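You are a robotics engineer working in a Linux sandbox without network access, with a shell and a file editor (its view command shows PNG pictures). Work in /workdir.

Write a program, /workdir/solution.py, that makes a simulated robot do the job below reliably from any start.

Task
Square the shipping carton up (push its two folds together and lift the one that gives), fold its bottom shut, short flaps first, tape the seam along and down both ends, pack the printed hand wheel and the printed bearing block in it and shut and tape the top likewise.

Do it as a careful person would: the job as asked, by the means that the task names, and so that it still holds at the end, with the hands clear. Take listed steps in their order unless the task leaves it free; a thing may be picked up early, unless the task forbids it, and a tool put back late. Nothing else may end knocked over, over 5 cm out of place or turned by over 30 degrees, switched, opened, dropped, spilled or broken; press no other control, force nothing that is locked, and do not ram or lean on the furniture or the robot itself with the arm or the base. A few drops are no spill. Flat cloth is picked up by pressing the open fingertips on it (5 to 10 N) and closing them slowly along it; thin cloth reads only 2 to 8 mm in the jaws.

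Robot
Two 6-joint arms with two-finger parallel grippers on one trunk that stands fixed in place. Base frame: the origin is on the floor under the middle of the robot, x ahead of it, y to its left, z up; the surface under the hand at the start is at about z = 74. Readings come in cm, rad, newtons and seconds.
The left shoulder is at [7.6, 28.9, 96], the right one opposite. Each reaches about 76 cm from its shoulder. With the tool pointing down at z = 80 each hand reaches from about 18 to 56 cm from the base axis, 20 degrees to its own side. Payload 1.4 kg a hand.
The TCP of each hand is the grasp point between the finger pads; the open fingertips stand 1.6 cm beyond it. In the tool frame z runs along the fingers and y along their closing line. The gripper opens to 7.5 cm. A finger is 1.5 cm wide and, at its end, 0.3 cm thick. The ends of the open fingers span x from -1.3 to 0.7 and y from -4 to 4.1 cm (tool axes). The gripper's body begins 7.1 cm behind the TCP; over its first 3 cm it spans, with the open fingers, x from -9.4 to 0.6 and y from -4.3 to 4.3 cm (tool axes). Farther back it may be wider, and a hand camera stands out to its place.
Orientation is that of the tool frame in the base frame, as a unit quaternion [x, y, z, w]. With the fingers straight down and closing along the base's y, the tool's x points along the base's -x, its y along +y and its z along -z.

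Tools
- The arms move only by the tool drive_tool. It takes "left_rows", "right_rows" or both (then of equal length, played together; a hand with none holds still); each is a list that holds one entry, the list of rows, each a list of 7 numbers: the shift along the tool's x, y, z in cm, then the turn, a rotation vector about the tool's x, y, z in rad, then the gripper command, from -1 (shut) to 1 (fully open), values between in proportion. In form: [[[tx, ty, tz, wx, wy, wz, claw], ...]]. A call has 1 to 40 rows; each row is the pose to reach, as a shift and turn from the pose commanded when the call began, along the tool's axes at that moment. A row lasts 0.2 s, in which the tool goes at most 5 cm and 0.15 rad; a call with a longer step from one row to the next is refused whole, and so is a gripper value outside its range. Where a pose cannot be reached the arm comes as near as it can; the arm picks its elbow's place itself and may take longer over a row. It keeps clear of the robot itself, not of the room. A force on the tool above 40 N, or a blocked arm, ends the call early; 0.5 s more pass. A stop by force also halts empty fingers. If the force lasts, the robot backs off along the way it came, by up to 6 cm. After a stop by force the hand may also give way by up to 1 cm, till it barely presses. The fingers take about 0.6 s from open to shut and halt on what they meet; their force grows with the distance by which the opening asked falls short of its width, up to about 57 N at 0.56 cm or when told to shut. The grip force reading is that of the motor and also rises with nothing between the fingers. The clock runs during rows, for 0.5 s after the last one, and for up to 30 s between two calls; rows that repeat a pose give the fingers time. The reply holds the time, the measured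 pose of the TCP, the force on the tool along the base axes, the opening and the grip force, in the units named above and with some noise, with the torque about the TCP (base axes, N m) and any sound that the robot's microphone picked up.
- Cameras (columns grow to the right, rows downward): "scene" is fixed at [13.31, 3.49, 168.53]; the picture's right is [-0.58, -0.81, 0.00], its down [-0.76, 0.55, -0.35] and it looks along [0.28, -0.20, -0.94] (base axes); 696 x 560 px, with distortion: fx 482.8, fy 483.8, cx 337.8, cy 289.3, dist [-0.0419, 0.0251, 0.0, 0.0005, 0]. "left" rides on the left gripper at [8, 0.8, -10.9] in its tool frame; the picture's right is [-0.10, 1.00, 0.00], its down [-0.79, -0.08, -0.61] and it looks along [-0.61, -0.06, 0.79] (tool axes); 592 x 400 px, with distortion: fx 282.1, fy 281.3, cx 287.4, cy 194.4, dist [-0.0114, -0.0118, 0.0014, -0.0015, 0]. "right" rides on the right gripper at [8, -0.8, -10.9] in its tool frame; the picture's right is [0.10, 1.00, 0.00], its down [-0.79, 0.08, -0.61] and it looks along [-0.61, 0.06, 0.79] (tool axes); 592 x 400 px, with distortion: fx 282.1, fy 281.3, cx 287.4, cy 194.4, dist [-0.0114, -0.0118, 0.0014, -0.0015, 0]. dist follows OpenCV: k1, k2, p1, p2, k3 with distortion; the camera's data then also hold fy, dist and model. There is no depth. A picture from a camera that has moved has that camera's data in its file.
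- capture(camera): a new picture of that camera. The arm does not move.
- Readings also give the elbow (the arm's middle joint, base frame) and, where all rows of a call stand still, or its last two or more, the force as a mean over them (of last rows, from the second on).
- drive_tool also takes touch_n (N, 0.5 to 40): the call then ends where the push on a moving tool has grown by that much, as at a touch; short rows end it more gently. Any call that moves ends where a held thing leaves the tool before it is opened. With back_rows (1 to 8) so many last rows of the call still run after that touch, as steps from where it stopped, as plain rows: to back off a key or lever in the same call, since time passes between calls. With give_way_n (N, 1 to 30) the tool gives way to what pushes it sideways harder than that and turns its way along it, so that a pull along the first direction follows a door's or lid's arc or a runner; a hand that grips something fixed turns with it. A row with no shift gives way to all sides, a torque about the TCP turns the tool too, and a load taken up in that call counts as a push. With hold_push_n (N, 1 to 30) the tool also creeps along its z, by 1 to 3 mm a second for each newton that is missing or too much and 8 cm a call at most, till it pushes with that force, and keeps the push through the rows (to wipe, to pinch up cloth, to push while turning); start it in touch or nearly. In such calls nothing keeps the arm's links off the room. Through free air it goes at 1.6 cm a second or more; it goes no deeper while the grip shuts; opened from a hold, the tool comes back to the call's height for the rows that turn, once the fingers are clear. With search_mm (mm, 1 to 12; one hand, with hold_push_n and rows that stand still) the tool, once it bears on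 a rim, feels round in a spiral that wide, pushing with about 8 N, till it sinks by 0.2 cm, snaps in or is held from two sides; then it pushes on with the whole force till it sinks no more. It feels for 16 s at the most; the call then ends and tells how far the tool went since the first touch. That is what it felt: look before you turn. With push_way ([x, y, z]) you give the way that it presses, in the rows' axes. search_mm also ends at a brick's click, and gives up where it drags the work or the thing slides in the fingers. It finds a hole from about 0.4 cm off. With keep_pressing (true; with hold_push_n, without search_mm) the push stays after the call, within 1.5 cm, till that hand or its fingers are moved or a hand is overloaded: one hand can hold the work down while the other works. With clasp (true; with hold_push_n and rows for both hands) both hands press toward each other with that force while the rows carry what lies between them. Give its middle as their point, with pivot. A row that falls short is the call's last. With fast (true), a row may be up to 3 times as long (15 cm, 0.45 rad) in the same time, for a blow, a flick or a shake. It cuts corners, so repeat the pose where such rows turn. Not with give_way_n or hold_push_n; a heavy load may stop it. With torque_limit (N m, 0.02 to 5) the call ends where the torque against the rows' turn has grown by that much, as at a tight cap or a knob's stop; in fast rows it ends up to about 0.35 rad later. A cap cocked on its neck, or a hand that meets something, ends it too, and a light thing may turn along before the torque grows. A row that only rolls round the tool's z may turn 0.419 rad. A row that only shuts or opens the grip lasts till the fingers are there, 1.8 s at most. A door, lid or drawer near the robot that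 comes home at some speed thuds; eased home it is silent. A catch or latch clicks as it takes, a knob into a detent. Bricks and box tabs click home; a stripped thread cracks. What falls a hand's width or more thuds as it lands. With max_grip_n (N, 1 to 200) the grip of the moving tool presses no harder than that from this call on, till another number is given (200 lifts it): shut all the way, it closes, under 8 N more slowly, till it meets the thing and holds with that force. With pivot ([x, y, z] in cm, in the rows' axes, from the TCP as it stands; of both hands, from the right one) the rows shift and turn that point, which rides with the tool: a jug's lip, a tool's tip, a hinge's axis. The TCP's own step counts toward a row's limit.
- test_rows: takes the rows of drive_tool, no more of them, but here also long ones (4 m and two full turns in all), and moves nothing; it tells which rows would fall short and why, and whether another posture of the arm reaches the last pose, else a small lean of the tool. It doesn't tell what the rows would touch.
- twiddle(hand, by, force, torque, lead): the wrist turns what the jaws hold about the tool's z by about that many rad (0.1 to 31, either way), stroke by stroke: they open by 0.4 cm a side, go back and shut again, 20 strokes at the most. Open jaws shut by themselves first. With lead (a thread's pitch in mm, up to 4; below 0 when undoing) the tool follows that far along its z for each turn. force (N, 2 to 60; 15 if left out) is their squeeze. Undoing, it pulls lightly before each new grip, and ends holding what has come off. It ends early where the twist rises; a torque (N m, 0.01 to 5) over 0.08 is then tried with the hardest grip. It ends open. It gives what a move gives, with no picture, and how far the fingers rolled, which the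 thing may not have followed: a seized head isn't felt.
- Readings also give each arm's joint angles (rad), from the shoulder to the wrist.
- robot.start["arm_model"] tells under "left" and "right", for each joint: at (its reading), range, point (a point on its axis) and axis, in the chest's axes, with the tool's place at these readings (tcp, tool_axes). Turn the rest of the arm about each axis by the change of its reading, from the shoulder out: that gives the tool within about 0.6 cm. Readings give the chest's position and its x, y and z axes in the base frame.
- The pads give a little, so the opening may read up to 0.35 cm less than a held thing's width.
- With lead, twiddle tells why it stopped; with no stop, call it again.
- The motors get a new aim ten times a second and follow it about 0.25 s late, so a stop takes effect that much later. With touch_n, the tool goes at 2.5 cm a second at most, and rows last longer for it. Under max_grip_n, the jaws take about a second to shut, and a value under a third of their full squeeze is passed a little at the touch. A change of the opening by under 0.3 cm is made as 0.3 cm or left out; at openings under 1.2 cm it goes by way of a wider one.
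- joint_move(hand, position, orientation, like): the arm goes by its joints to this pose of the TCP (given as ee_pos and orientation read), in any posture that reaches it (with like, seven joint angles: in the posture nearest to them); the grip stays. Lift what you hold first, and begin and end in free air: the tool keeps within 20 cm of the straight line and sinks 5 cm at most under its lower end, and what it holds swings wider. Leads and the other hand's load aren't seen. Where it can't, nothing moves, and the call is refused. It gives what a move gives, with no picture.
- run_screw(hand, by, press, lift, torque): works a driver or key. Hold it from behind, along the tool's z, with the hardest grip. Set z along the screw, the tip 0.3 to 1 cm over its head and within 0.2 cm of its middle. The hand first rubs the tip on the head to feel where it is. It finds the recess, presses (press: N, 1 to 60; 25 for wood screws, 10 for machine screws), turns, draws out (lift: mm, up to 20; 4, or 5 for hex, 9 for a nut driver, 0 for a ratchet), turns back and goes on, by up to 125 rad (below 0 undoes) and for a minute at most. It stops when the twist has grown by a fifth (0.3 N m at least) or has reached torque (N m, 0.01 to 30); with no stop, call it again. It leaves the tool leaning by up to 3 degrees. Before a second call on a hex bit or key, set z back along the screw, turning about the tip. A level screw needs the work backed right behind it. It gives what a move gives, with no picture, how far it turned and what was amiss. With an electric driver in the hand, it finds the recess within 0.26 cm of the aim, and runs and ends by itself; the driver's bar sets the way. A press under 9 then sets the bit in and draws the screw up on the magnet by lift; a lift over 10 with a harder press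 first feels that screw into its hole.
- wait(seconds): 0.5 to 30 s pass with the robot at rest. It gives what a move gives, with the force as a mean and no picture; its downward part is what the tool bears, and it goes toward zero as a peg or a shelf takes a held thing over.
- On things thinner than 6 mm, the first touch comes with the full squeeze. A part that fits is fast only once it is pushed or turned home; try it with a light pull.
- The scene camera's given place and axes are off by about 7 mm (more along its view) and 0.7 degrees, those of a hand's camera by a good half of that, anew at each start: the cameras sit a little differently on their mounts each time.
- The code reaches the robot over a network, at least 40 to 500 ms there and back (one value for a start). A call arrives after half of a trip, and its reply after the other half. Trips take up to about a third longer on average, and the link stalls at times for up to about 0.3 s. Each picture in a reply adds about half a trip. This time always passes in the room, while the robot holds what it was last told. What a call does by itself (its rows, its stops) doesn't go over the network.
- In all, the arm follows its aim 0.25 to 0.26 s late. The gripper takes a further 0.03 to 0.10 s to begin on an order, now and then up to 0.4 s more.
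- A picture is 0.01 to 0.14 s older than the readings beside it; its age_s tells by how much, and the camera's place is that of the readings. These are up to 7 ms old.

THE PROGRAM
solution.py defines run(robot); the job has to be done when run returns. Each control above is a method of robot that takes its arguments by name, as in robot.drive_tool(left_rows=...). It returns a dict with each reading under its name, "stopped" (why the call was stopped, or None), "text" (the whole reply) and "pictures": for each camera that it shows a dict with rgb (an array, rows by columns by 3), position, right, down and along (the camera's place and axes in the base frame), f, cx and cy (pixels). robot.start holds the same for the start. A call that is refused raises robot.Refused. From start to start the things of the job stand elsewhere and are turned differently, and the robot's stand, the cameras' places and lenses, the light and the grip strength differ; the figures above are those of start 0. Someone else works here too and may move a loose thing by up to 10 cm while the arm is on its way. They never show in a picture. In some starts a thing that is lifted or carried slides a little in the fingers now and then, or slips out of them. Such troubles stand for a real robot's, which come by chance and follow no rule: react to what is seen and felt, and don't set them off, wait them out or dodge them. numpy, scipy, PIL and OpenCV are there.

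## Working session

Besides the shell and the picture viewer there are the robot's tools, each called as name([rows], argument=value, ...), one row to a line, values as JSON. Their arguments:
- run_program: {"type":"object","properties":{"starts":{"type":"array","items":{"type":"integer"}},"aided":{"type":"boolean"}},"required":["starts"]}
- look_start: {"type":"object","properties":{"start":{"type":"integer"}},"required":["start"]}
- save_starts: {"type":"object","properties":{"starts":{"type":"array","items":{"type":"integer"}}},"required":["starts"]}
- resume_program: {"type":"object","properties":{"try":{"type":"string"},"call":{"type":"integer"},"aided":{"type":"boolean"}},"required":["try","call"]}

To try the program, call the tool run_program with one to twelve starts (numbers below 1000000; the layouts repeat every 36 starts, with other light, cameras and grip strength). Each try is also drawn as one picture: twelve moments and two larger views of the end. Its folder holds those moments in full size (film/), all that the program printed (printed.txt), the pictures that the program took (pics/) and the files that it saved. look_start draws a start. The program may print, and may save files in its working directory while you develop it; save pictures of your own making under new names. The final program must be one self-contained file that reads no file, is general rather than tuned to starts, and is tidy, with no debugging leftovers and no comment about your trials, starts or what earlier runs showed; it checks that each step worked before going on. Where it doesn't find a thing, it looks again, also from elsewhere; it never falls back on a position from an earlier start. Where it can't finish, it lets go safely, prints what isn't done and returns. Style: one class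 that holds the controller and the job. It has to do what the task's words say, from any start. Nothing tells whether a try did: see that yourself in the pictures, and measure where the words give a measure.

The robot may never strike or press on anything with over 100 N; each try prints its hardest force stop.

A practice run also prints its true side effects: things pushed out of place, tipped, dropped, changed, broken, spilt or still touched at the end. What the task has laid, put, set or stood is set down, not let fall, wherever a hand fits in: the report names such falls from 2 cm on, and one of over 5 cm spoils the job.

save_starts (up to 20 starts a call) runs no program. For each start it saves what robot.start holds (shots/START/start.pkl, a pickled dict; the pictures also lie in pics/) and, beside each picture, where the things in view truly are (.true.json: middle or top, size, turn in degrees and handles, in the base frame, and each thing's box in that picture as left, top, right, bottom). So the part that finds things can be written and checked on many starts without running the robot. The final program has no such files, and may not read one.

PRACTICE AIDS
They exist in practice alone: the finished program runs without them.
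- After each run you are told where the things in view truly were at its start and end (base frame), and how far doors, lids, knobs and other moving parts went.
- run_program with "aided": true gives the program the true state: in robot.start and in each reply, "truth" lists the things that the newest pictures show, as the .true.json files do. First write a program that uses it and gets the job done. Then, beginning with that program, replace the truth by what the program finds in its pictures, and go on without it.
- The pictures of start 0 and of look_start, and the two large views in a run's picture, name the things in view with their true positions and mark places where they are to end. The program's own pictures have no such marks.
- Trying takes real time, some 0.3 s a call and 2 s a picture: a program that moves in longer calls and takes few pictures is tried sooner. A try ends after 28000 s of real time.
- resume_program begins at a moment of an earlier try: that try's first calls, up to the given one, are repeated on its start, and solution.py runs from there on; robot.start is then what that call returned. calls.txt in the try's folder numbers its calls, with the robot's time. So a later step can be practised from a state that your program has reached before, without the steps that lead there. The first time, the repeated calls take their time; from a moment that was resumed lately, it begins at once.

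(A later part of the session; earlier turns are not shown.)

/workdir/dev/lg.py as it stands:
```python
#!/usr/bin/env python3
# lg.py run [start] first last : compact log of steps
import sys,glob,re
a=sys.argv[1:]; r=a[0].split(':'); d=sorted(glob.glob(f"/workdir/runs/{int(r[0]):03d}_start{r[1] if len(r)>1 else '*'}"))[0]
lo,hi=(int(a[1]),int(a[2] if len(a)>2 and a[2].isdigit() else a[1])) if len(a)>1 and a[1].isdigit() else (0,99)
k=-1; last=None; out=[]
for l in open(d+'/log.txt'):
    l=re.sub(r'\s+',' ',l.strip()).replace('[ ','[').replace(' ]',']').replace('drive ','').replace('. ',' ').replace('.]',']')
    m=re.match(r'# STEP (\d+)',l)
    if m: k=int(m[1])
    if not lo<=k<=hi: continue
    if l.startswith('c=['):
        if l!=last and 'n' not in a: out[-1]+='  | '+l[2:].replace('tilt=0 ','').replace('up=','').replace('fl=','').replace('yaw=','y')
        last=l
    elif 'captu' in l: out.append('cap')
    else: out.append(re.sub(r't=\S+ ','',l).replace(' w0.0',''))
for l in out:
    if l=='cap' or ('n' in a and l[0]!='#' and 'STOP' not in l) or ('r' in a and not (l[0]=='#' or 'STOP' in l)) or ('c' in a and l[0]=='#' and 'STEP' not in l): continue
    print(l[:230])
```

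run_program(starts=[27,0,5,7,11,33], aided=true)

```text
start 27: the program ran to its end; ended at 395 s after 96 calls; force stops 0; side effects: none; picture: runs/070_start27/film.png
truly, at the start (base frame, cm): shipping carton middle [43.2, -5.5, 74.2], turned -90.0 degrees; printed hand wheel middle [33.0, 9.2, 75.5], turned 38.0 degrees; shipping carton inside top [39.0, -5.5, 81.8], turned -90.0 degrees; printed bearing block middle [57.3, 16.7, 75.7], turned 49.0 degrees; shipping carton back bottom flap middle [34.6, -20.5, 75.1], turned to 0.0 degrees (shut 90.0, open 0.0); shipping carton front bottom flap middle [34.6, -5.5, 74.2], turned to 0.0 degrees (shut 90.0, open 0.0); shipping carton left bottom flap middle [35.0, -2.5, 74.8], turned to 0.0 degrees (shut 90.0, open 0.0); shipping carton back wall middle [43.2, -20.5, 75.1], turned to 178.0 degrees (shut 90.0, open 0.0); shipping carton left wall middle [43.2, -2.5, 74.8], turned to 2.0 degrees (shut 90.0, open 0.0); shipping carton back top flap middle [51.8, -20.5, 75.1], turned to 0.0 degrees (shut 90.0, open 0.0); shipping carton front top flap middle [51.8, -5.5, 74.2], turned to 0.0 degrees (shut 90.0, open 0.0); shipping carton left top flap middle [51.4, -2.5, 74.8], turned to 0.0 degrees (shut 90.0, open 0.0); red tape gun middle [46.6, -44.1, 76.9], turned 10.0 degrees
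truly, at the end (base frame, cm): shipping carton middle [42.8, -11.0, 74.2], turned -88.0 degrees; printed hand wheel middle [33.4, 12.1, 75.5], turned 7.0 degrees; shipping carton inside top [38.6, -11.1, 81.8], turned -88.0 degrees; printed bearing block middle [57.3, 16.7, 75.7], turned 49.0 degrees; shipping carton left wall middle [42.7, -8.0, 74.8], turned to 2.0 degrees (shut 90.0, open 0.0); shipping carton left bottom flap middle [34.5, -8.3, 74.8], turned to 0.0 degrees (shut 90.0, open 0.0); shipping carton left top flap middle [51.0, -7.7, 74.8], turned to 0.0 degrees (shut 90.0, open 0.0); shipping carton right wall middle [43.4, -29.0, 74.4], turned to 2.0 degrees (shut 90.0, open 0.0); shipping carton front bottom flap middle [34.2, -11.3, 74.2], turned to 0.0 degrees (shut 90.0, open 0.0); shipping carton back wall middle [43.3, -26.0, 75.1], turned to 178.0 degrees (shut 90.0, open 0.0); shipping carton front top flap middle [51.5, -10.7, 74.2], turned to 0.0 degrees (shut 90.0, open 0.0); red tape gun middle [47.1, -44.5, 76.9], turned 4.0 degrees; shipping carton right top flap middle [51.7, -28.7, 74.4], turned to -0.0 degrees (shut 90.0, open 0.0); shipping carton back bottom flap middle [34.7, -26.3, 75.1], turned to 0.0 degrees (shut 90.0, open 0.0); shipping carton back top flap middle [52.0, -25.7, 75.1], turned to 0.0 degrees (shut 90.0, open 0.0); stepper driver middle [48.9, -59.0, 75.1], turned -5.0 degrees
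truly, parts that move: shipping carton back bottom flap turns from 90 (shut) to 0 (open) degrees: 0 at the start, 0 to 0 on the way, 0 at the end; shipping carton front bottom flap turns from 90 (shut) to 0 (open) degrees: 0 at the start, 0 to 0 on the way, 0 at the end; shipping carton left bottom flap turns from 90 (shut) to 0 (open) degrees: 0 at the start, 0 to 0 on the way, 0 at the end; shipping carton back wall turns from 90 (shut) to 0 (open) degrees: 178 at the start, 178 to 178 on the way, 178 at the end; shipping carton left wall turns from 90 (shut) to 0 (open) degrees: 2 at the start, 2 to 2 on the way, 2 at the end; shipping carton back top flap turns from 90 (shut) to 0 (open) degrees: 0 at the start, 0 to 0 on the way, 0 at the end; shipping carton front top flap turns from 90 (shut) to 0 (open) degrees: 0 at the start, 0 to 0 on the way, 0 at the end; shipping carton left top flap turns from 90 (shut) to 0 (open) degrees: 0 at the start, 0 to 0 on the way, 0 at the end
edge 24.5 side 24.25 foot 61.5 gun Thing(centre=array([ 46.6, -44.1,  76.9]), yaw=10.0)
st 42,-7,-25 44,-1,-13 MOVED wheel make room [6.1 3.4 0. ]
MOVED wheel make room [1.8 1.  0. ]
FAIL 3 open call 95: Trouble('the carton does not open') @ open_up:710

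start 0: the program ran to its end; ended at 127 s after 47 calls; force stops 0; side effects: post block on the floor; picture: runs/070_start0/film.png
truly, at the start (base frame, cm): shipping carton middle [37.8, -14.4, 74.2], turned -90.0 degrees; printed hand wheel middle [34.2, 3.4, 75.5], turned -122.0 degrees; shipping carton inside top [33.6, -14.3, 81.8], turned -90.0 degrees; printed bearing block middle [45.7, 2.8, 75.7], turned -108.0 degrees; shipping carton back wall middle [37.7, -29.3, 75.1], turned to 178.0 degrees (shut 90.0, open 0.0); shipping carton back bottom flap middle [29.1, -29.3, 75.1], turned to 0.0 degrees (shut 90.0, open 0.0); shipping carton left wall middle [37.8, -11.3, 74.8], turned to 2.0 degrees (shut 90.0, open 0.0); shipping carton front bottom flap middle [29.2, -14.3, 74.2], turned to 0.0 degrees (shut 90.0, open 0.0); shipping carton back top flap middle [46.4, -29.4, 75.1], turned to 0.0 degrees (shut 90.0, open 0.0); shipping carton left bottom flap middle [29.6, -11.3, 74.8], turned to 0.0 degrees (shut 90.0, open 0.0); shipping carton front top flap middle [46.4, -14.4, 74.2], turned to 0.0 degrees (shut 90.0, open 0.0); shipping carton left top flap middle [46.0, -11.4, 74.8], turned to 0.0 degrees (shut 90.0, open 0.0); red tape gun middle [46.5, -56.8, 76.9], turned 1.0 degrees
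truly, at the end (base frame, cm): shipping carton middle [34.6, 0.2, 75.8], turned -100.0 degrees; printed hand wheel middle [34.1, 10.6, 75.5], turned -161.0 degrees; shipping carton inside top [30.2, -0.3, 83.3], turned -100.0 degrees; printed bearing block middle [49.0, 0.8, 1.4], turned -60.0 degrees; shipping carton back top flap middle [40.7, -15.0, 82.0], turned to 0.0 degrees (shut 90.0, open 0.0); shipping carton right top flap middle [39.8, -18.4, 77.2], turned to 0.7 degrees (shut 90.0, open 0.0); shipping carton back wall middle [32.2, -13.5, 82.0], turned to 148.3 degrees (shut 90.0, open 0.0); shipping carton right wall middle [31.6, -17.0, 77.1], turned to 31.7 degrees (shut 90.0, open 0.0); red tape gun middle [46.5, -56.8, 76.9], turned 1.0 degrees; shipping carton back bottom flap middle [23.7, -12.0, 82.0], turned to -0.2 degrees (shut 90.0, open 0.0); shipping carton right bottom flap middle [23.5, -15.6, 77.1], turned to -0.2 degrees (shut 90.0, open 0.0); stepper driver middle [41.5, -69.0, 75.1], turned 82.0 degrees; stepper driver middle [48.9, -69.0, 75.1], turned -5.0 degrees; stepper driver middle [37.7, -74.5, 75.1], turned -90.0 degrees; stepper driver middle [45.2, -74.5, 75.1], turned -98.0 degrees; shipping carton front top flap middle [43.1, -1.3, 75.8], turned to 0.8 degrees (shut 90.0, open 0.0)
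truly, parts that move: shipping carton back wall turns from 90 (shut) to 0 (open) degrees: 178 at the start, 69.8 to 178 on the way, 148.3 at the end; shipping carton back bottom flap turns from 90 (shut) to 0 (open) degrees: 0 at the start, -15 to 9.3 on the way, -0.2 at the end; shipping carton left wall turns from 90 (shut) to 0 (open) degrees: 2 at the start, 2 to 110.2 on the way, 41.9 at the end; shipping carton front bottom flap turns from 90 (shut) to 0 (open) degrees: 0 at the start, 0 to 0 on the way, 0 at the end; shipping carton back top flap turns from 90 (shut) to 0 (open) degrees: 0 at the start, 0 to 0 on the way, 0 at the end; shipping carton left bottom flap turns from 90 (shut) to 0 (open) degrees: 0 at the start, 0 to 0 on the way, 0 at the end; shipping carton front top flap turns from 90 (shut) to 0 (open) degrees: 0 at the start, 0 to 10.2 on the way, 0.8 at the end; shipping carton left top flap turns from 90 (shut) to 0 (open) degrees: 0 at the start, -8.1 to 0 on the way, -0.1 at the end
edge 23.75 side 16.25 foot 60.8 gun Thing(centre=array([ 46.5, -56.8,  76.9]), yaw=1.0)
st 42,-7,-25 44,-5,-16 FAIL 4 stand up call 46: Trouble('carton lies otherwise c=[33.4 -6.6 78.9] up=+b yaw=-10 tilt=9 sh=32 fl=- - -0 -0|-0 1 - 0') @ stand_up:774 > see_carton:1356 > adopt:1341

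start 5: the program ran to its end; ended at 217 s after 58 calls; force stops 1, the hardest at 43 N; side effects: post carton left bottom is still touched; post carton right bottom is still touched; picture: runs/070_start5/film.png
truly, at the start (base frame, cm): shipping carton middle [43.2, -20.5, 74.2], turned -90.0 degrees; printed hand wheel middle [30.4, 1.7, 75.5], turned -97.0 degrees; shipping carton inside top [39.0, -20.5, 81.8], turned -90.0 degrees; printed bearing block middle [53.9, -5.1, 75.7], turned -125.0 degrees; shipping carton back bottom flap middle [34.6, -35.5, 75.1], turned to 0.0 degrees (shut 90.0, open 0.0); shipping carton back wall middle [43.2, -35.5, 75.1], turned to 178.0 degrees (shut 90.0, open 0.0); shipping carton front bottom flap middle [34.6, -20.5, 74.2], turned to 0.0 degrees (shut 90.0, open 0.0); shipping carton left bottom flap middle [35.0, -17.5, 74.8], turned to 0.0 degrees (shut 90.0, open 0.0); shipping carton left wall middle [43.2, -17.5, 74.8], turned to 2.0 degrees (shut 90.0, open 0.0); shipping carton back top flap middle [51.8, -35.5, 75.1], turned to 0.0 degrees (shut 90.0, open 0.0); shipping carton front top flap middle [51.8, -20.5, 74.2], turned to 0.0 degrees (shut 90.0, open 0.0); shipping carton left top flap middle [51.4, -17.5, 74.8], turned to 0.0 degrees (shut 90.0, open 0.0); red tape gun middle [46.6, -59.1, 76.9], turned 10.0 degrees
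truly, at the end (base frame, cm): shipping carton middle [35.1, -6.7, 86.4], turned -90.0 degrees; printed hand wheel middle [27.9, 7.9, 75.5], turned -144.0 degrees; shipping carton inside top [42.8, -6.7, 90.6], turned -90.0 degrees; printed bearing block middle [59.0, 6.9, 75.7], turned -144.0 degrees; shipping carton right bottom flap middle [42.8, -14.6, 93.1], turned to 53.7 degrees (shut 90.0, open 0.0); shipping carton left bottom flap middle [42.7, -0.1, 91.0], turned to 86.9 degrees (shut 90.0, open 0.0); shipping carton front bottom flap middle [35.1, -6.7, 95.0], turned to -0.9 degrees (shut 90.0, open 0.0); shipping carton left wall middle [42.9, 3.7, 86.4], turned to 88.1 degrees (shut 90.0, open 0.0); shipping carton right wall middle [42.7, -17.7, 86.4], turned to 88.1 degrees (shut 90.0, open 0.0); shipping carton back bottom flap middle [50.5, -7.3, 95.0], turned to -0.2 degrees (shut 90.0, open 0.0); shipping carton back wall middle [50.5, -7.3, 86.4], turned to 91.9 degrees (shut 90.0, open 0.0); shipping carton left top flap middle [42.9, 3.7, 78.2], turned to -0.2 degrees (shut 90.0, open 0.0); shipping carton front top flap middle [35.0, -6.7, 77.8], turned to -1.6 degrees (shut 90.0, open 0.0); shipping carton back top flap middle [50.3, -7.3, 77.8], turned to 3.3 degrees (shut 90.0, open 0.0); carton leaflet middle [76.6, -30.0, 87.3], turned -90.0 degrees
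truly, parts that move: shipping carton back bottom flap turns from 90 (shut) to 0 (open) degrees: 0 at the start, -14.8 to 7.3 on the way, -0.2 at the end; shipping carton back wall turns from 90 (shut) to 0 (open) degrees: 178 at the start, 45.7 to 178 on the way, 91.9 at the end; shipping carton front bottom flap turns from 90 (shut) to 0 (open) degrees: 0 at the start, -0.9 to 0 on the way, -0.9 at the end; shipping carton left bottom flap turns from 90 (shut) to 0 (open) degrees: 0 at the start, 0 to 87 on the way, 86.9 at the end; shipping carton left wall turns from 90 (shut) to 0 (open) degrees: 2 at the start, 2 to 134.3 on the way, 88.1 at the end; shipping carton back top flap turns from 90 (shut) to 0 (open) degrees: 0 at the start, 0 to 3.3 on the way, 3.3 at the end; shipping carton front top flap turns from 90 (shut) to 0 (open) degrees: 0 at the start, -1.7 to 10.7 on the way, -1.6 at the end; shipping carton left top flap turns from 90 (shut) to 0 (open) degrees: 0 at the start, -7.7 to 0 on the way, -0.2 at the end
edge 23.75 side 11.0 foot 60.8 gun Thing(centre=array([ 46.6, -59.1,  76.9]), yaw=10.0)
st 42,-7,-25 44,-5,-16 [57] drive t=216.5 l31 [42.3 -2.2 94. ] F[-2.1  1.4  1. ] w3.19 r31 [ 42.3 -13.   95.7] F[-1.5 -1.7 14.6] w3.98  STOP stopped in row 17 (right hand): the force on the tool passed its limit at 43 N (the readings are from after the stop); t
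        c=[42.8 -7.  86.4] up=-t yaw=90 tilt=0 sh=88 fl=87 -1 54 -0|-0 -2 1 3
FAIL 5 square call 57: Trouble('stopped in row 17 (right hand): the force on the tool passed its limit at 43 N (the readings are from after the stop); the commanded pose is now the measured one') @ square:835 > twist:876 > follow:313 > play:1288 > play:300

start 7: the program ran to its end; ended at 0 s after 2 calls; force stops 0; side effects: none; picture: runs/070_start7/film.png
truly, at the start (base frame, cm): printed hand wheel middle [23.9, 12.1, 75.5], turned 75.0 degrees; shipping carton inside top [46.7, -5.4, 81.8], turned -179.0 degrees; printed bearing block middle [48.1, 9.4, 75.7], turned -25.0 degrees; red tape gun middle [41.6, -49.1, 76.9], turned 10.0 degrees; stepper driver middle [36.5, -64.0, 75.1], turned 82.0 degrees; stepper driver middle [43.9, -64.0, 75.1], turned -5.0 degrees; stepper driver middle [32.7, -69.5, 75.1], turned -90.0 degrees; stepper driver middle [40.2, -69.5, 75.1], turned -98.0 degrees; stepper driver middle [47.7, -69.5, 75.1], turned 100.0 degrees; fan mount middle [29.2, -86.0, 74.7], turned -90.0 degrees; shipping carton back top flap middle [32.0, -18.6, 75.1], turned to 0.0 degrees (shut 90.0, open 0.0); control unit middle [43.2, -86.0, 78.6], turned -90.0 degrees; shipping carton right top flap middle [29.0, -18.3, 74.4], turned to -0.0 degrees (shut 90.0, open 0.0); shipping carton front top flap middle [47.0, -18.2, 74.2], turned to 0.0 degrees (shut 90.0, open 0.0); shipping carton left top flap middle [50.0, -17.8, 74.8], turned to 0.0 degrees (shut 90.0, open 0.0)
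truly, at the end (base frame, cm): printed hand wheel middle [23.9, 12.1, 75.5], turned 75.0 degrees; shipping carton inside top [46.7, -5.4, 81.8], turned -179.0 degrees; printed bearing block middle [48.1, 9.4, 75.7], turned -25.0 degrees; red tape gun middle [41.6, -49.1, 76.9], turned 10.0 degrees; stepper driver middle [36.5, -64.0, 75.1], turned 82.0 degrees; stepper driver middle [43.9, -64.0, 75.1], turned -5.0 degrees; stepper driver middle [32.7, -69.5, 75.1], turned -90.0 degrees; stepper driver middle [40.2, -69.5, 75.1], turned -98.0 degrees; stepper driver middle [47.7, -69.5, 75.1], turned 100.0 degrees; fan mount middle [29.2, -86.0, 74.7], turned -90.0 degrees; shipping carton back top flap middle [32.0, -18.6, 75.1], turned to 0.0 degrees (shut 90.0, open 0.0); control unit middle [43.2, -86.0, 78.6], turned -90.0 degrees; shipping carton right top flap middle [29.0, -18.3, 74.4], turned to -0.0 degrees (shut 90.0, open 0.0); shipping carton front top flap middle [47.0, -18.2, 74.2], turned to 0.0 degrees (shut 90.0, open 0.0); shipping carton left top flap middle [50.0, -17.8, 74.8], turned to 0.0 degrees (shut 90.0, open 0.0)
truly, parts that move: shipping carton back top flap turns from 90 (shut) to 0 (open) degrees: 0 at the start, 0 to 0 on the way, 0 at the end; shipping carton right top flap turns from 90 (shut) to 0 (open) degrees: -0 at the start, -0 to -0 on the way, -0 at the end; shipping carton front top flap turns from 90 (shut) to 0 (open) degrees: 0 at the start, 0 to 0 on the way, 0 at the end; shipping carton left top flap turns from 90 (shut) to 0 (open) degrees: 0 at the start, 0 to 0 on the way, 0 at the end
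FAIL 0 survey call 1: Trouble('no carton in truth') @ <lambda>:1217 > survey:1346 > adopt:1335

start 11: the program ran to its end; ended at 106 s after 35 calls; force stops 0; side effects: none; picture: runs/070_start11/film.png
truly, at the start (base frame, cm): shipping carton middle [48.9, -16.6, 74.2], turned -58.0 degrees; printed hand wheel middle [44.5, 3.3, 75.5], turned -166.0 degrees; shipping carton inside top [45.4, -18.8, 81.8], turned -58.0 degrees; printed bearing block middle [67.0, 3.2, 75.7], turned -149.0 degrees; shipping carton left bottom flap middle [40.3, -18.4, 74.8], turned to 0.0 degrees (shut 90.0, open 0.0); shipping carton front bottom flap middle [41.6, -21.2, 74.2], turned to 0.0 degrees (shut 90.0, open 0.0); shipping carton left wall middle [47.3, -14.0, 74.8], turned to 2.0 degrees (shut 90.0, open 0.0); shipping carton back bottom flap middle [49.6, -33.8, 75.1], turned to 0.0 degrees (shut 90.0, open 0.0); shipping carton left top flap middle [54.3, -9.6, 74.8], turned to 0.0 degrees (shut 90.0, open 0.0); shipping carton back wall middle [56.9, -29.2, 75.1], turned to 178.0 degrees (shut 90.0, open 0.0); shipping carton front top flap middle [56.2, -12.0, 74.2], turned to 0.0 degrees (shut 90.0, open 0.0); shipping carton back top flap middle [64.2, -24.6, 75.1], turned to 0.0 degrees (shut 90.0, open 0.0)
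truly, at the end (base frame, cm): shipping carton middle [49.3, -15.0, 74.2], turned -85.0 degrees; printed hand wheel middle [59.3, 6.1, 75.5], turned 170.0 degrees; shipping carton inside top [45.1, -15.4, 81.8], turned -85.0 degrees; printed bearing block middle [67.0, 3.2, 75.7], turned -149.0 degrees; shipping carton back bottom flap middle [41.5, -24.8, 86.4], turned to 1.4 degrees (shut 90.0, open 0.0); shipping carton right bottom flap middle [42.4, -30.9, 80.2], turned to -0.1 degrees (shut 90.0, open 0.0); shipping carton back wall middle [50.1, -24.0, 86.5], turned to 127.0 degrees (shut 90.0, open 0.0); shipping carton right wall middle [50.6, -30.1, 80.2], turned to 53.0 degrees (shut 90.0, open 0.0); shipping carton left bottom flap middle [40.5, -9.6, 80.5], turned to 0.0 degrees (shut 90.0, open 0.0); shipping carton front bottom flap middle [40.7, -15.8, 74.2], turned to 0.0 degrees (shut 90.0, open 0.0); shipping carton back top flap middle [58.7, -23.3, 86.5], turned to 0.0 degrees (shut 90.0, open 0.0); shipping carton left wall middle [48.8, -8.9, 80.5], turned to 53.0 degrees (shut 90.0, open 0.0); shipping carton left top flap middle [57.0, -8.2, 80.5], turned to -0.0 degrees (shut 90.0, open 0.0); shipping carton front top flap middle [57.9, -14.3, 74.2], turned to 0.1 degrees (shut 90.0, open 0.0); red tape gun middle [58.9, -56.9, 76.9], turned 31.0 degrees
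truly, parts that move: shipping carton left bottom flap turns from 90 (shut) to 0 (open) degrees: 0 at the start, 0 to 0 on the way, 0 at the end; shipping carton front bottom flap turns from 90 (shut) to 0 (open) degrees: 0 at the start, 0 to 0 on the way, 0 at the end; shipping carton left wall turns from 90 (shut) to 0 (open) degrees: 2 at the start, 2 to 108.2 on the way, 53 at the end; shipping carton back bottom flap turns from 90 (shut) to 0 (open) degrees: 0 at the start, 0 to 1.5 on the way, 1.4 at the end; shipping carton left top flap turns from 90 (shut) to 0 (open) degrees: 0 at the start, 0 to 0 on the way, -0 at the end; shipping carton back wall turns from 90 (shut) to 0 (open) degrees: 178 at the start, 71.8 to 178 on the way, 127 at the end; shipping carton front top flap turns from 90 (shut) to 0 (open) degrees: 0 at the start, 0 to 0.1 on the way, 0.1 at the end; shipping carton back top flap turns from 90 (shut) to 0 (open) degrees: 0 at the start, 0 to 0 on the way, 0 at the end
edge 34.0 side 10.25 foot 71.0 gun Thing(centre=array([ 58.9, -56.9,  76.9]), yaw=31.0)
st 46,-3,-22 47,-1,-19 FAIL 4 stand up call 34: Trouble('the fingers missed the flap') @ stand_up:769 > pinch:780

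start 33: the program ran to its end; ended at 125 s after 34 calls; force stops 1, the hardest at 43 N; side effects: none; picture: runs/070_start33/film.png
truly, at the start (base frame, cm): shipping carton middle [35.1, 2.4, 74.2], turned -77.0 degrees; printed hand wheel middle [36.1, 21.6, 75.5], turned 172.0 degrees; shipping carton inside top [31.0, 1.4, 81.8], turned -77.0 degrees; printed bearing block middle [46.0, 24.4, 75.7], turned 140.0 degrees; shipping carton front bottom flap middle [26.7, 0.4, 74.2], turned to 0.0 degrees (shut 90.0, open 0.0); shipping carton left bottom flap middle [26.4, 3.4, 74.8], turned to 0.0 degrees (shut 90.0, open 0.0); shipping carton back bottom flap middle [30.1, -14.2, 75.1], turned to 0.0 degrees (shut 90.0, open 0.0); shipping carton left wall middle [34.5, 5.3, 74.8], turned to 2.0 degrees (shut 90.0, open 0.0); shipping carton back wall middle [38.5, -12.2, 75.1], turned to 178.0 degrees (shut 90.0, open 0.0); shipping carton left top flap middle [42.5, 7.2, 74.8], turned to 0.0 degrees (shut 90.0, open 0.0); shipping carton front top flap middle [43.5, 4.3, 74.2], turned to 0.0 degrees (shut 90.0, open 0.0); shipping carton back top flap middle [46.9, -10.3, 75.1], turned to 0.0 degrees (shut 90.0, open 0.0); carton leaflet middle [65.8, 1.4, 87.3], turned -100.0 degrees; red tape gun middle [38.7, -41.5, 76.9], turned 9.0 degrees
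truly, at the end (base frame, cm): shipping carton middle [40.2, 0.1, 74.2], turned -89.0 degrees; printed hand wheel middle [36.1, 21.6, 75.5], turned 172.0 degrees; shipping carton inside top [36.0, 0.0, 81.8], turned -89.0 degrees; printed bearing block middle [46.0, 24.4, 75.7], turned 140.0 degrees; shipping carton left wall middle [40.2, 3.1, 74.8], turned to 2.0 degrees (shut 90.0, open 0.0); shipping carton right wall middle [40.7, -18.0, 74.4], turned to 2.0 degrees (shut 90.0, open 0.0); shipping carton left bottom flap middle [31.9, 2.9, 74.8], turned to 0.0 degrees (shut 90.0, open 0.0); shipping carton right bottom flap middle [32.4, -18.1, 74.4], turned to -0.0 degrees (shut 90.0, open 0.0); red tape gun middle [38.8, -42.3, 76.9], turned 8.0 degrees; shipping carton left top flap middle [48.4, 3.3, 74.8], turned to 0.0 degrees (shut 90.0, open 0.0); shipping carton back wall middle [40.6, -14.9, 75.1], turned to 178.0 degrees (shut 90.0, open 0.0); shipping carton front bottom flap middle [31.6, -0.1, 74.2], turned to 0.1 degrees (shut 90.0, open 0.0); shipping carton back bottom flap middle [32.0, -15.1, 75.1], turned to 0.0 degrees (shut 90.0, open 0.0); shipping carton front top flap middle [48.9, 0.3, 74.2], turned to 0.0 degrees (shut 90.0, open 0.0); shipping carton back top flap middle [49.2, -14.7, 75.1], turned to -0.5 degrees (shut 90.0, open 0.0); stepper driver middle [36.5, -54.0, 75.1], turned 82.0 degrees
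truly, parts that move: shipping carton front bottom flap turns from 90 (shut) to 0 (open) degrees: 0 at the start, 0 to 0.1 on the way, 0.1 at the end; shipping carton left bottom flap turns from 90 (shut) to 0 (open) degrees: 0 at the start, 0 to 0 on the way, 0 at the end; shipping carton back bottom flap turns from 90 (shut) to 0 (open) degrees: 0 at the start, 0 to 0 on the way, 0 at the end; shipping carton left wall turns from 90 (shut) to 0 (open) degrees: 2 at the start, 2 to 2 on the way, 2 at the end; shipping carton back wall turns from 90 (shut) to 0 (open) degrees: 178 at the start, 178 to 178 on the way, 178 at the end; shipping carton left top flap turns from 90 (shut) to 0 (open) degrees: 0 at the start, 0 to 0 on the way, 0 at the end; shipping carton front top flap turns from 90 (shut) to 0 (open) degrees: 0 at the start, 0 to 0 on the way, 0 at the end; shipping carton back top flap turns from 90 (shut) to 0 (open) degrees: 0 at the start, -0.5 to 0 on the way, -0.5 at the end
edge 19.7 side 30.0 foot 56.7 gun Thing(centre=array([ 38.7, -41.5,  76.9]), yaw=9.0)
st 42,-7,-25 39,-11,-25 [33] drive t=124.9 l8 [39.4 13.  75.6] F[0.5 1.5 1.9] w0.58 r8 [ 40.3 -28.2  75.7] F[-0.2  0.   0.2] w0.0  STOP stopped in row 8 (left hand): the force on the tool passed its limit at 43 N (the readings are from after the stop); the
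        c=[40.4 -7.5 74.7] up=+b yaw=1 tilt=0 sh=2 fl=0 0 - 0|0 0 - -0
FAIL 3 open call 33: Trouble('stopped in row 8 (left hand): the force on the tool passed its limit at 43 N (the readings are from after the stop); the commanded pose is now the measured one') @ open_up:706 > open_flat:717 > follow:313 > play:1288 > play:300
```

```bash
cd /workdir; python3 dev/lg.py 70:27 2 3 c | cut -c1-170 | head -44; echo; python3 dev/lg.py 70:33 2 3 c | cut -c1-170
```

```text
# STEP 2 slide
[14] l14 [43 2.2 80.5] F[-1.2 1.2 1] r14 [42.7 -28.1 80.3] F[1.4 0.7 0.1]  | [43.2 -13.1 74.7] +b y0 sh=2 0 0 - 0|0 0 - 0
[16] l18 [41.6 4 80.3] F[0 -0.9 -2] r18 [41.6 -26.4 80.4] F[1.6 0.3 -1.3]  | [43 -12.6 74.7] +b y-2 sh=2 0 -0 - 0|0 -0 - 0
[17] l6 [37.1 21.8 85.9] F[1 0.3 -0.5] r6 [47.9 -29.9 97.8] F[-0.1 0 -1.3]
# STEP 3 open
[19] l7 [43.5 8.8 79.8] F[1.4 0.3 0.9] r7 [41.8 -34 79.8] F[1.4 -0.9 -0.4]
[21] l8 [43.3 8.7 75.8] F[-6.6 12.3 19.8] r8 [42 -33.3 75.6] F[-5 1.5 11.3]
[22] l9 [43.2 6.5 76.1] F[0.5 0.4 0.6] r9 [41.9 -33.1 76.5] F[1.8 -1.6 -1.1]  | [43 -13 74.7] +b y-1 sh=2 0 -0 - 0|0 -0 - 0
[23] r7 [42 -30.8 76.4] F[0.9 -2.6 -0.5]  | [43 -12.8 74.8] +b y-1 tilt=1 sh=2 0 -0 - 0|0 -0 - 0
[24] r30 [40.9 -25.5 86.3] F[0.5 0.2 -1.5]  | [43 -13 74.7] +b y-1 sh=2 0 -0 - 0|0 -0 - 0
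[25] l20 [43.3 6.7 75.9] F[0 -0.1 2.5] r20 [42.4 -11.2 90.2] F[-1.9 -1.1 0.4]  | [43 -13.3 74.7] +b y-1 sh=2 0 0 - 0|0 0 - 0
[26] wait t=80.1
[27] r21 [42 -28.7 90.6] F[-3.1 1.1 0.3]
[28] l3 [43.4 9.8 79.7] F[2.7 -0.9 -1]
[30] l5 [42.7 7.8 79.8] F[0.2 -0.4 -1.3] r5 [42.3 -34.5 79.7] F[-0.3 0.9 1.5]
[32] l8 [42.7 7.8 75.7] F[-4.4 10.4 21] r8 [42.4 -33.9 75.8] F[-3.5 -0.4 11.9]
[33] l9 [42.7 5.7 76.1] F[-1.2 1.4 1] r9 [42.4 -33.9 76.5] F[0.4 -1.6 -0.5]  | [43 -13.7 74.7] +b y-0 sh=2 0 0 - 0|0 0 - 0
[34] r7 [42.4 -31.5 76.3] F[1 -1.3 0.2]  | [43 -13.5 74.8] +b y0 tilt=1 sh=3 0 0 - 0|0 0 - 0
[35] r30 [41.1 -26.2 86.3] F[0.9 -0.7 -1.1]  | [43 -13.6 74.7] +b y0 sh=2 0 0 - 0|0 0 - 0
[36] l20 [42.9 6 75.9] F[-0.2 -0.4 2.1] r20 [42.4 -11.9 90] F[-1 -1.1 0]  | [43 -14.1 74.7] +b y0 sh=2 0 0 - 0|0 0 - 0
[37] wait t=131.3  | [43 -14.2 74.7] +b y0 sh=2 0 0 - 0|0 0 - 0
[38] r21 [42.3 -29.5 90.7] F[-3.6 2.5 -0.1]
[39] l3 [42.9 9.1 79.8] F[3 -0.8 -2.4]
[41] l5 [42.4 7 79.8] F[-0.2 0.6 -1.2] r5 [42.5 -35.3 79.8] F[-2.1 2 0.8]
[43] l8 [42.3 6.9 75.7] F[-6.7 12 19.8] r8 [42.6 -34.5 76] F[-3.3 -0.8 14.9]
[44] l9 [42.4 4.9 76.1] F[-1.8 1.9 2.4] r9 [42.6 -34.6 76.6] F[2.9 -1.2 -1.2]  | [43 -14.5 74.7] +b y1 sh=2 0 0 - 0|0 0 - 0
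[45] r6 [42.7 -32.2 76.5] F[-0.6 0.1 0.6]  | [42.9 -14.4 74.7] +b y2 sh=2 0 0 - 0|0 0 - 0
[46] r30 [41.2 -26.9 86.5] F[3.4 -1.9 -0.7]  | [42.9 -14.4 74.7] +b y1 sh=2 0 0 - 0|0 0 - 0
[47] l20 [42.5 5.2 75.8] F[0.1 -0.1 2.6] r20 [42.3 -12.6 90.1] F[-0.5 -0.3 0.5]  | [42.9 -15 74.7] +b y1 sh=2 0 0 - 0|0 0 - 0
[48] wait t=182.5
[49] r21 [42.6 -30.1 90.6] F[-3.1 0.6 -0.9]
[50] l3 [42.5 8.2 79.7] F[0.4 0 -2.4]
[52] l5 [42.1 6.1 79.8] F[0.1 0.2 -1.3] r5 [42.8 -36 79.8] F[-1.8 0.5 1.8]
[54] l8 [41.9 6.1 75.7] F[-5.2 10.1 17.4] r8 [42.9 -35.1 76.2] F[-4.9 1 16.5]
[55] l9 [42.1 4 76] F[-1.6 1.2 1.4] r9 [43 -35.4 76.7] F[1.2 -0.6 -0.3]  | [43 -15.4 74.7] +b y1 sh=2 0 0 - 0|0 0 - 0
[56] r7 [42.8 -32.9 76.6] F[1.5 -2.3 -1]
[57] r31 [41.5 -27.5 86.4] F[1.7 -0.9 -0.7]
[58] l20 [42.1 4.3 75.8] F[-0.1 -0.7 1.2] r20 [42.3 -13.2 90.2] F[-1.8 -0.7 0.3]  | [43 -15.8 74.7] +b y1 sh=2 0 0 - 0|0 0 - 0
[59] wait t=233.9
[60] r21 [42.8 -30.8 90.7] F[-0.2 0.7 -1.4]
[61] l3 [42 7.3 79.6] F[2.3 -2.3 -1.9]
[63] l5 [42 5.3 79.8] F[-0.1 -0.8 -0.8] r5 [43 -37.2 79.8] F[-2.2 1.4 0.5]
[65] l8 [41.9 5.2 75.7] F[-7.8 12.3 22.1] r8 [43 -35.8 76.6] F[-3.1 -3.7 19.8]
[66] l10 [42.2 3.1 76] F[-1.8 1.9 0.9] r10 [43 -36.3 77] F[2.2 -2.2 0.7]  | [43 -16.3 74.7] +b y2 sh=2 0 0 - 0|0 0 - 0

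# STEP 2 slide
[3] l11 [34.6 9.8 80.4] F[-1.8 0 0.3] r11 [38 -20.2 80.4] F[-1.7 -0.2 -0.6]  | [36.8 -5 74.7] +b y13 sh=2 0 0 - 0|0 0 - 0
[5] l17 [43.3 6.4 80.4] F[2.7 -1.7 -1.6] r17 [39.8 -23.6 80.4] F[-2.4 -0.3 -0.3]  | [40.4 -7.5 74.7] +b y1 sh=2 0 0 - 0|0 0 - -0
[6] l9 [48.1 30.1 98] F[-3 0.5 -2.3] r9 [48 -30.1 86] F[-1.2 0.2 -0.7]
cap  | [40.4 -7.5 74.7] +b y1 sh=2 - - - 0|0 0 - -0
# STEP 3 open
[8] l8 [39.9 13.9 79.8] F[0.9 -0.1 0.8] r8 [40.5 -28.9 79.8] F[-0.9 -0.2 0.7]  | [40.4 -7.5 74.7] +b y1 sh=2 0 0 - 0|0 0 - -0
[10] l8 [39.6 13.8 75.2] F[-2.8 4.9 10] r8 [40.4 -28.3 75.6] F[-2.5 1 17.6]
[11] l9 [39.5 11.6 75.3] F[-1.6 0.1 1.1] r9 [40.3 -28.1 76.5] F[1.3 -1.1 -0.8]
[12] r7 [40.3 -25.4 76.5] F[1 -0.7 -0.9]
[13] r30 [39.1 -20.4 86.2] F[0.9 -0.4 -1.3]
[14] l20 [39.7 12 75] F[0.2 0 1.4] r20 [39.8 -5.8 90.1] F[-2.3 -1.6 0.9]  | [40.4 -7.6 74.7] +b y1 sh=2 0 0 - 0|0 0 - -0
[15] wait t=61.7
[16] r21 [40.3 -23.1 90.6] F[-0.8 0.7 -1.7]
[17] l3 [39.6 15 78.9] F[0.2 -0.3 -1.9]
[19] l5 [39.5 13.7 79.6] F[1.6 -0.3 -0.9] r5 [40.3 -28.8 79.9] F[-1.6 -0.2 1.3]
[21] l8 [39.4 13.6 75.2] F[-4.4 6.3 11.4] r8 [40.4 -28.4 75.6] F[-1.2 0.8 15.4]
[22] l9 [39.6 11.5 75.4] F[0.5 0.5 1.3] r9 [40.4 -28.2 76.2] F[1.2 -0.8 -2.2]
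[23] r7 [40.4 -25.8 76] F[1.1 -0.8 -1.1]  | [40.4 -7.4 74.7] +b y1 tilt=1 sh=2 0 0 - 0|0 0 - -0
[24] r29 [39 -20.9 85.9] F[0.7 -0.7 -0.8]  | [40.4 -7.5 74.7] +b y1 sh=2 0 0 - 0|0 0 - -0
[25] l20 [39.6 11.9 75] F[-0.1 0.5 0.7] r20 [39.8 -6.3 89.7] F[-1.4 -1.1 -0.8]
[26] wait t=112.8
[27] r21 [40.3 -23.8 90.3] F[-0.2 1.6 -0.2]
[28] l3 [39.6 14.8 78.9] F[0.7 -1.3 -2.7]
[30] l4 [39.5 13.7 79.8] F[0 0.1 -0.9] r4 [40.3 -28.9 79.9] F[0.1 0.5 1]
[32] l8 [39.4 13.6 75.2] F[-2.6 5.8 12.2] r8 [40.3 -28.3 75.5] F[-2.3 0.8 15.6]
[33] l8 [39.4 13 75.6] F[0.5 1.5 1.9] w0.58 r8 [40.3 -28.2 75.7] F[-0.2 0 0.2] STOP stopped in row 8 (left hand): the force on the tool passed its limit at 43 N (the read
```

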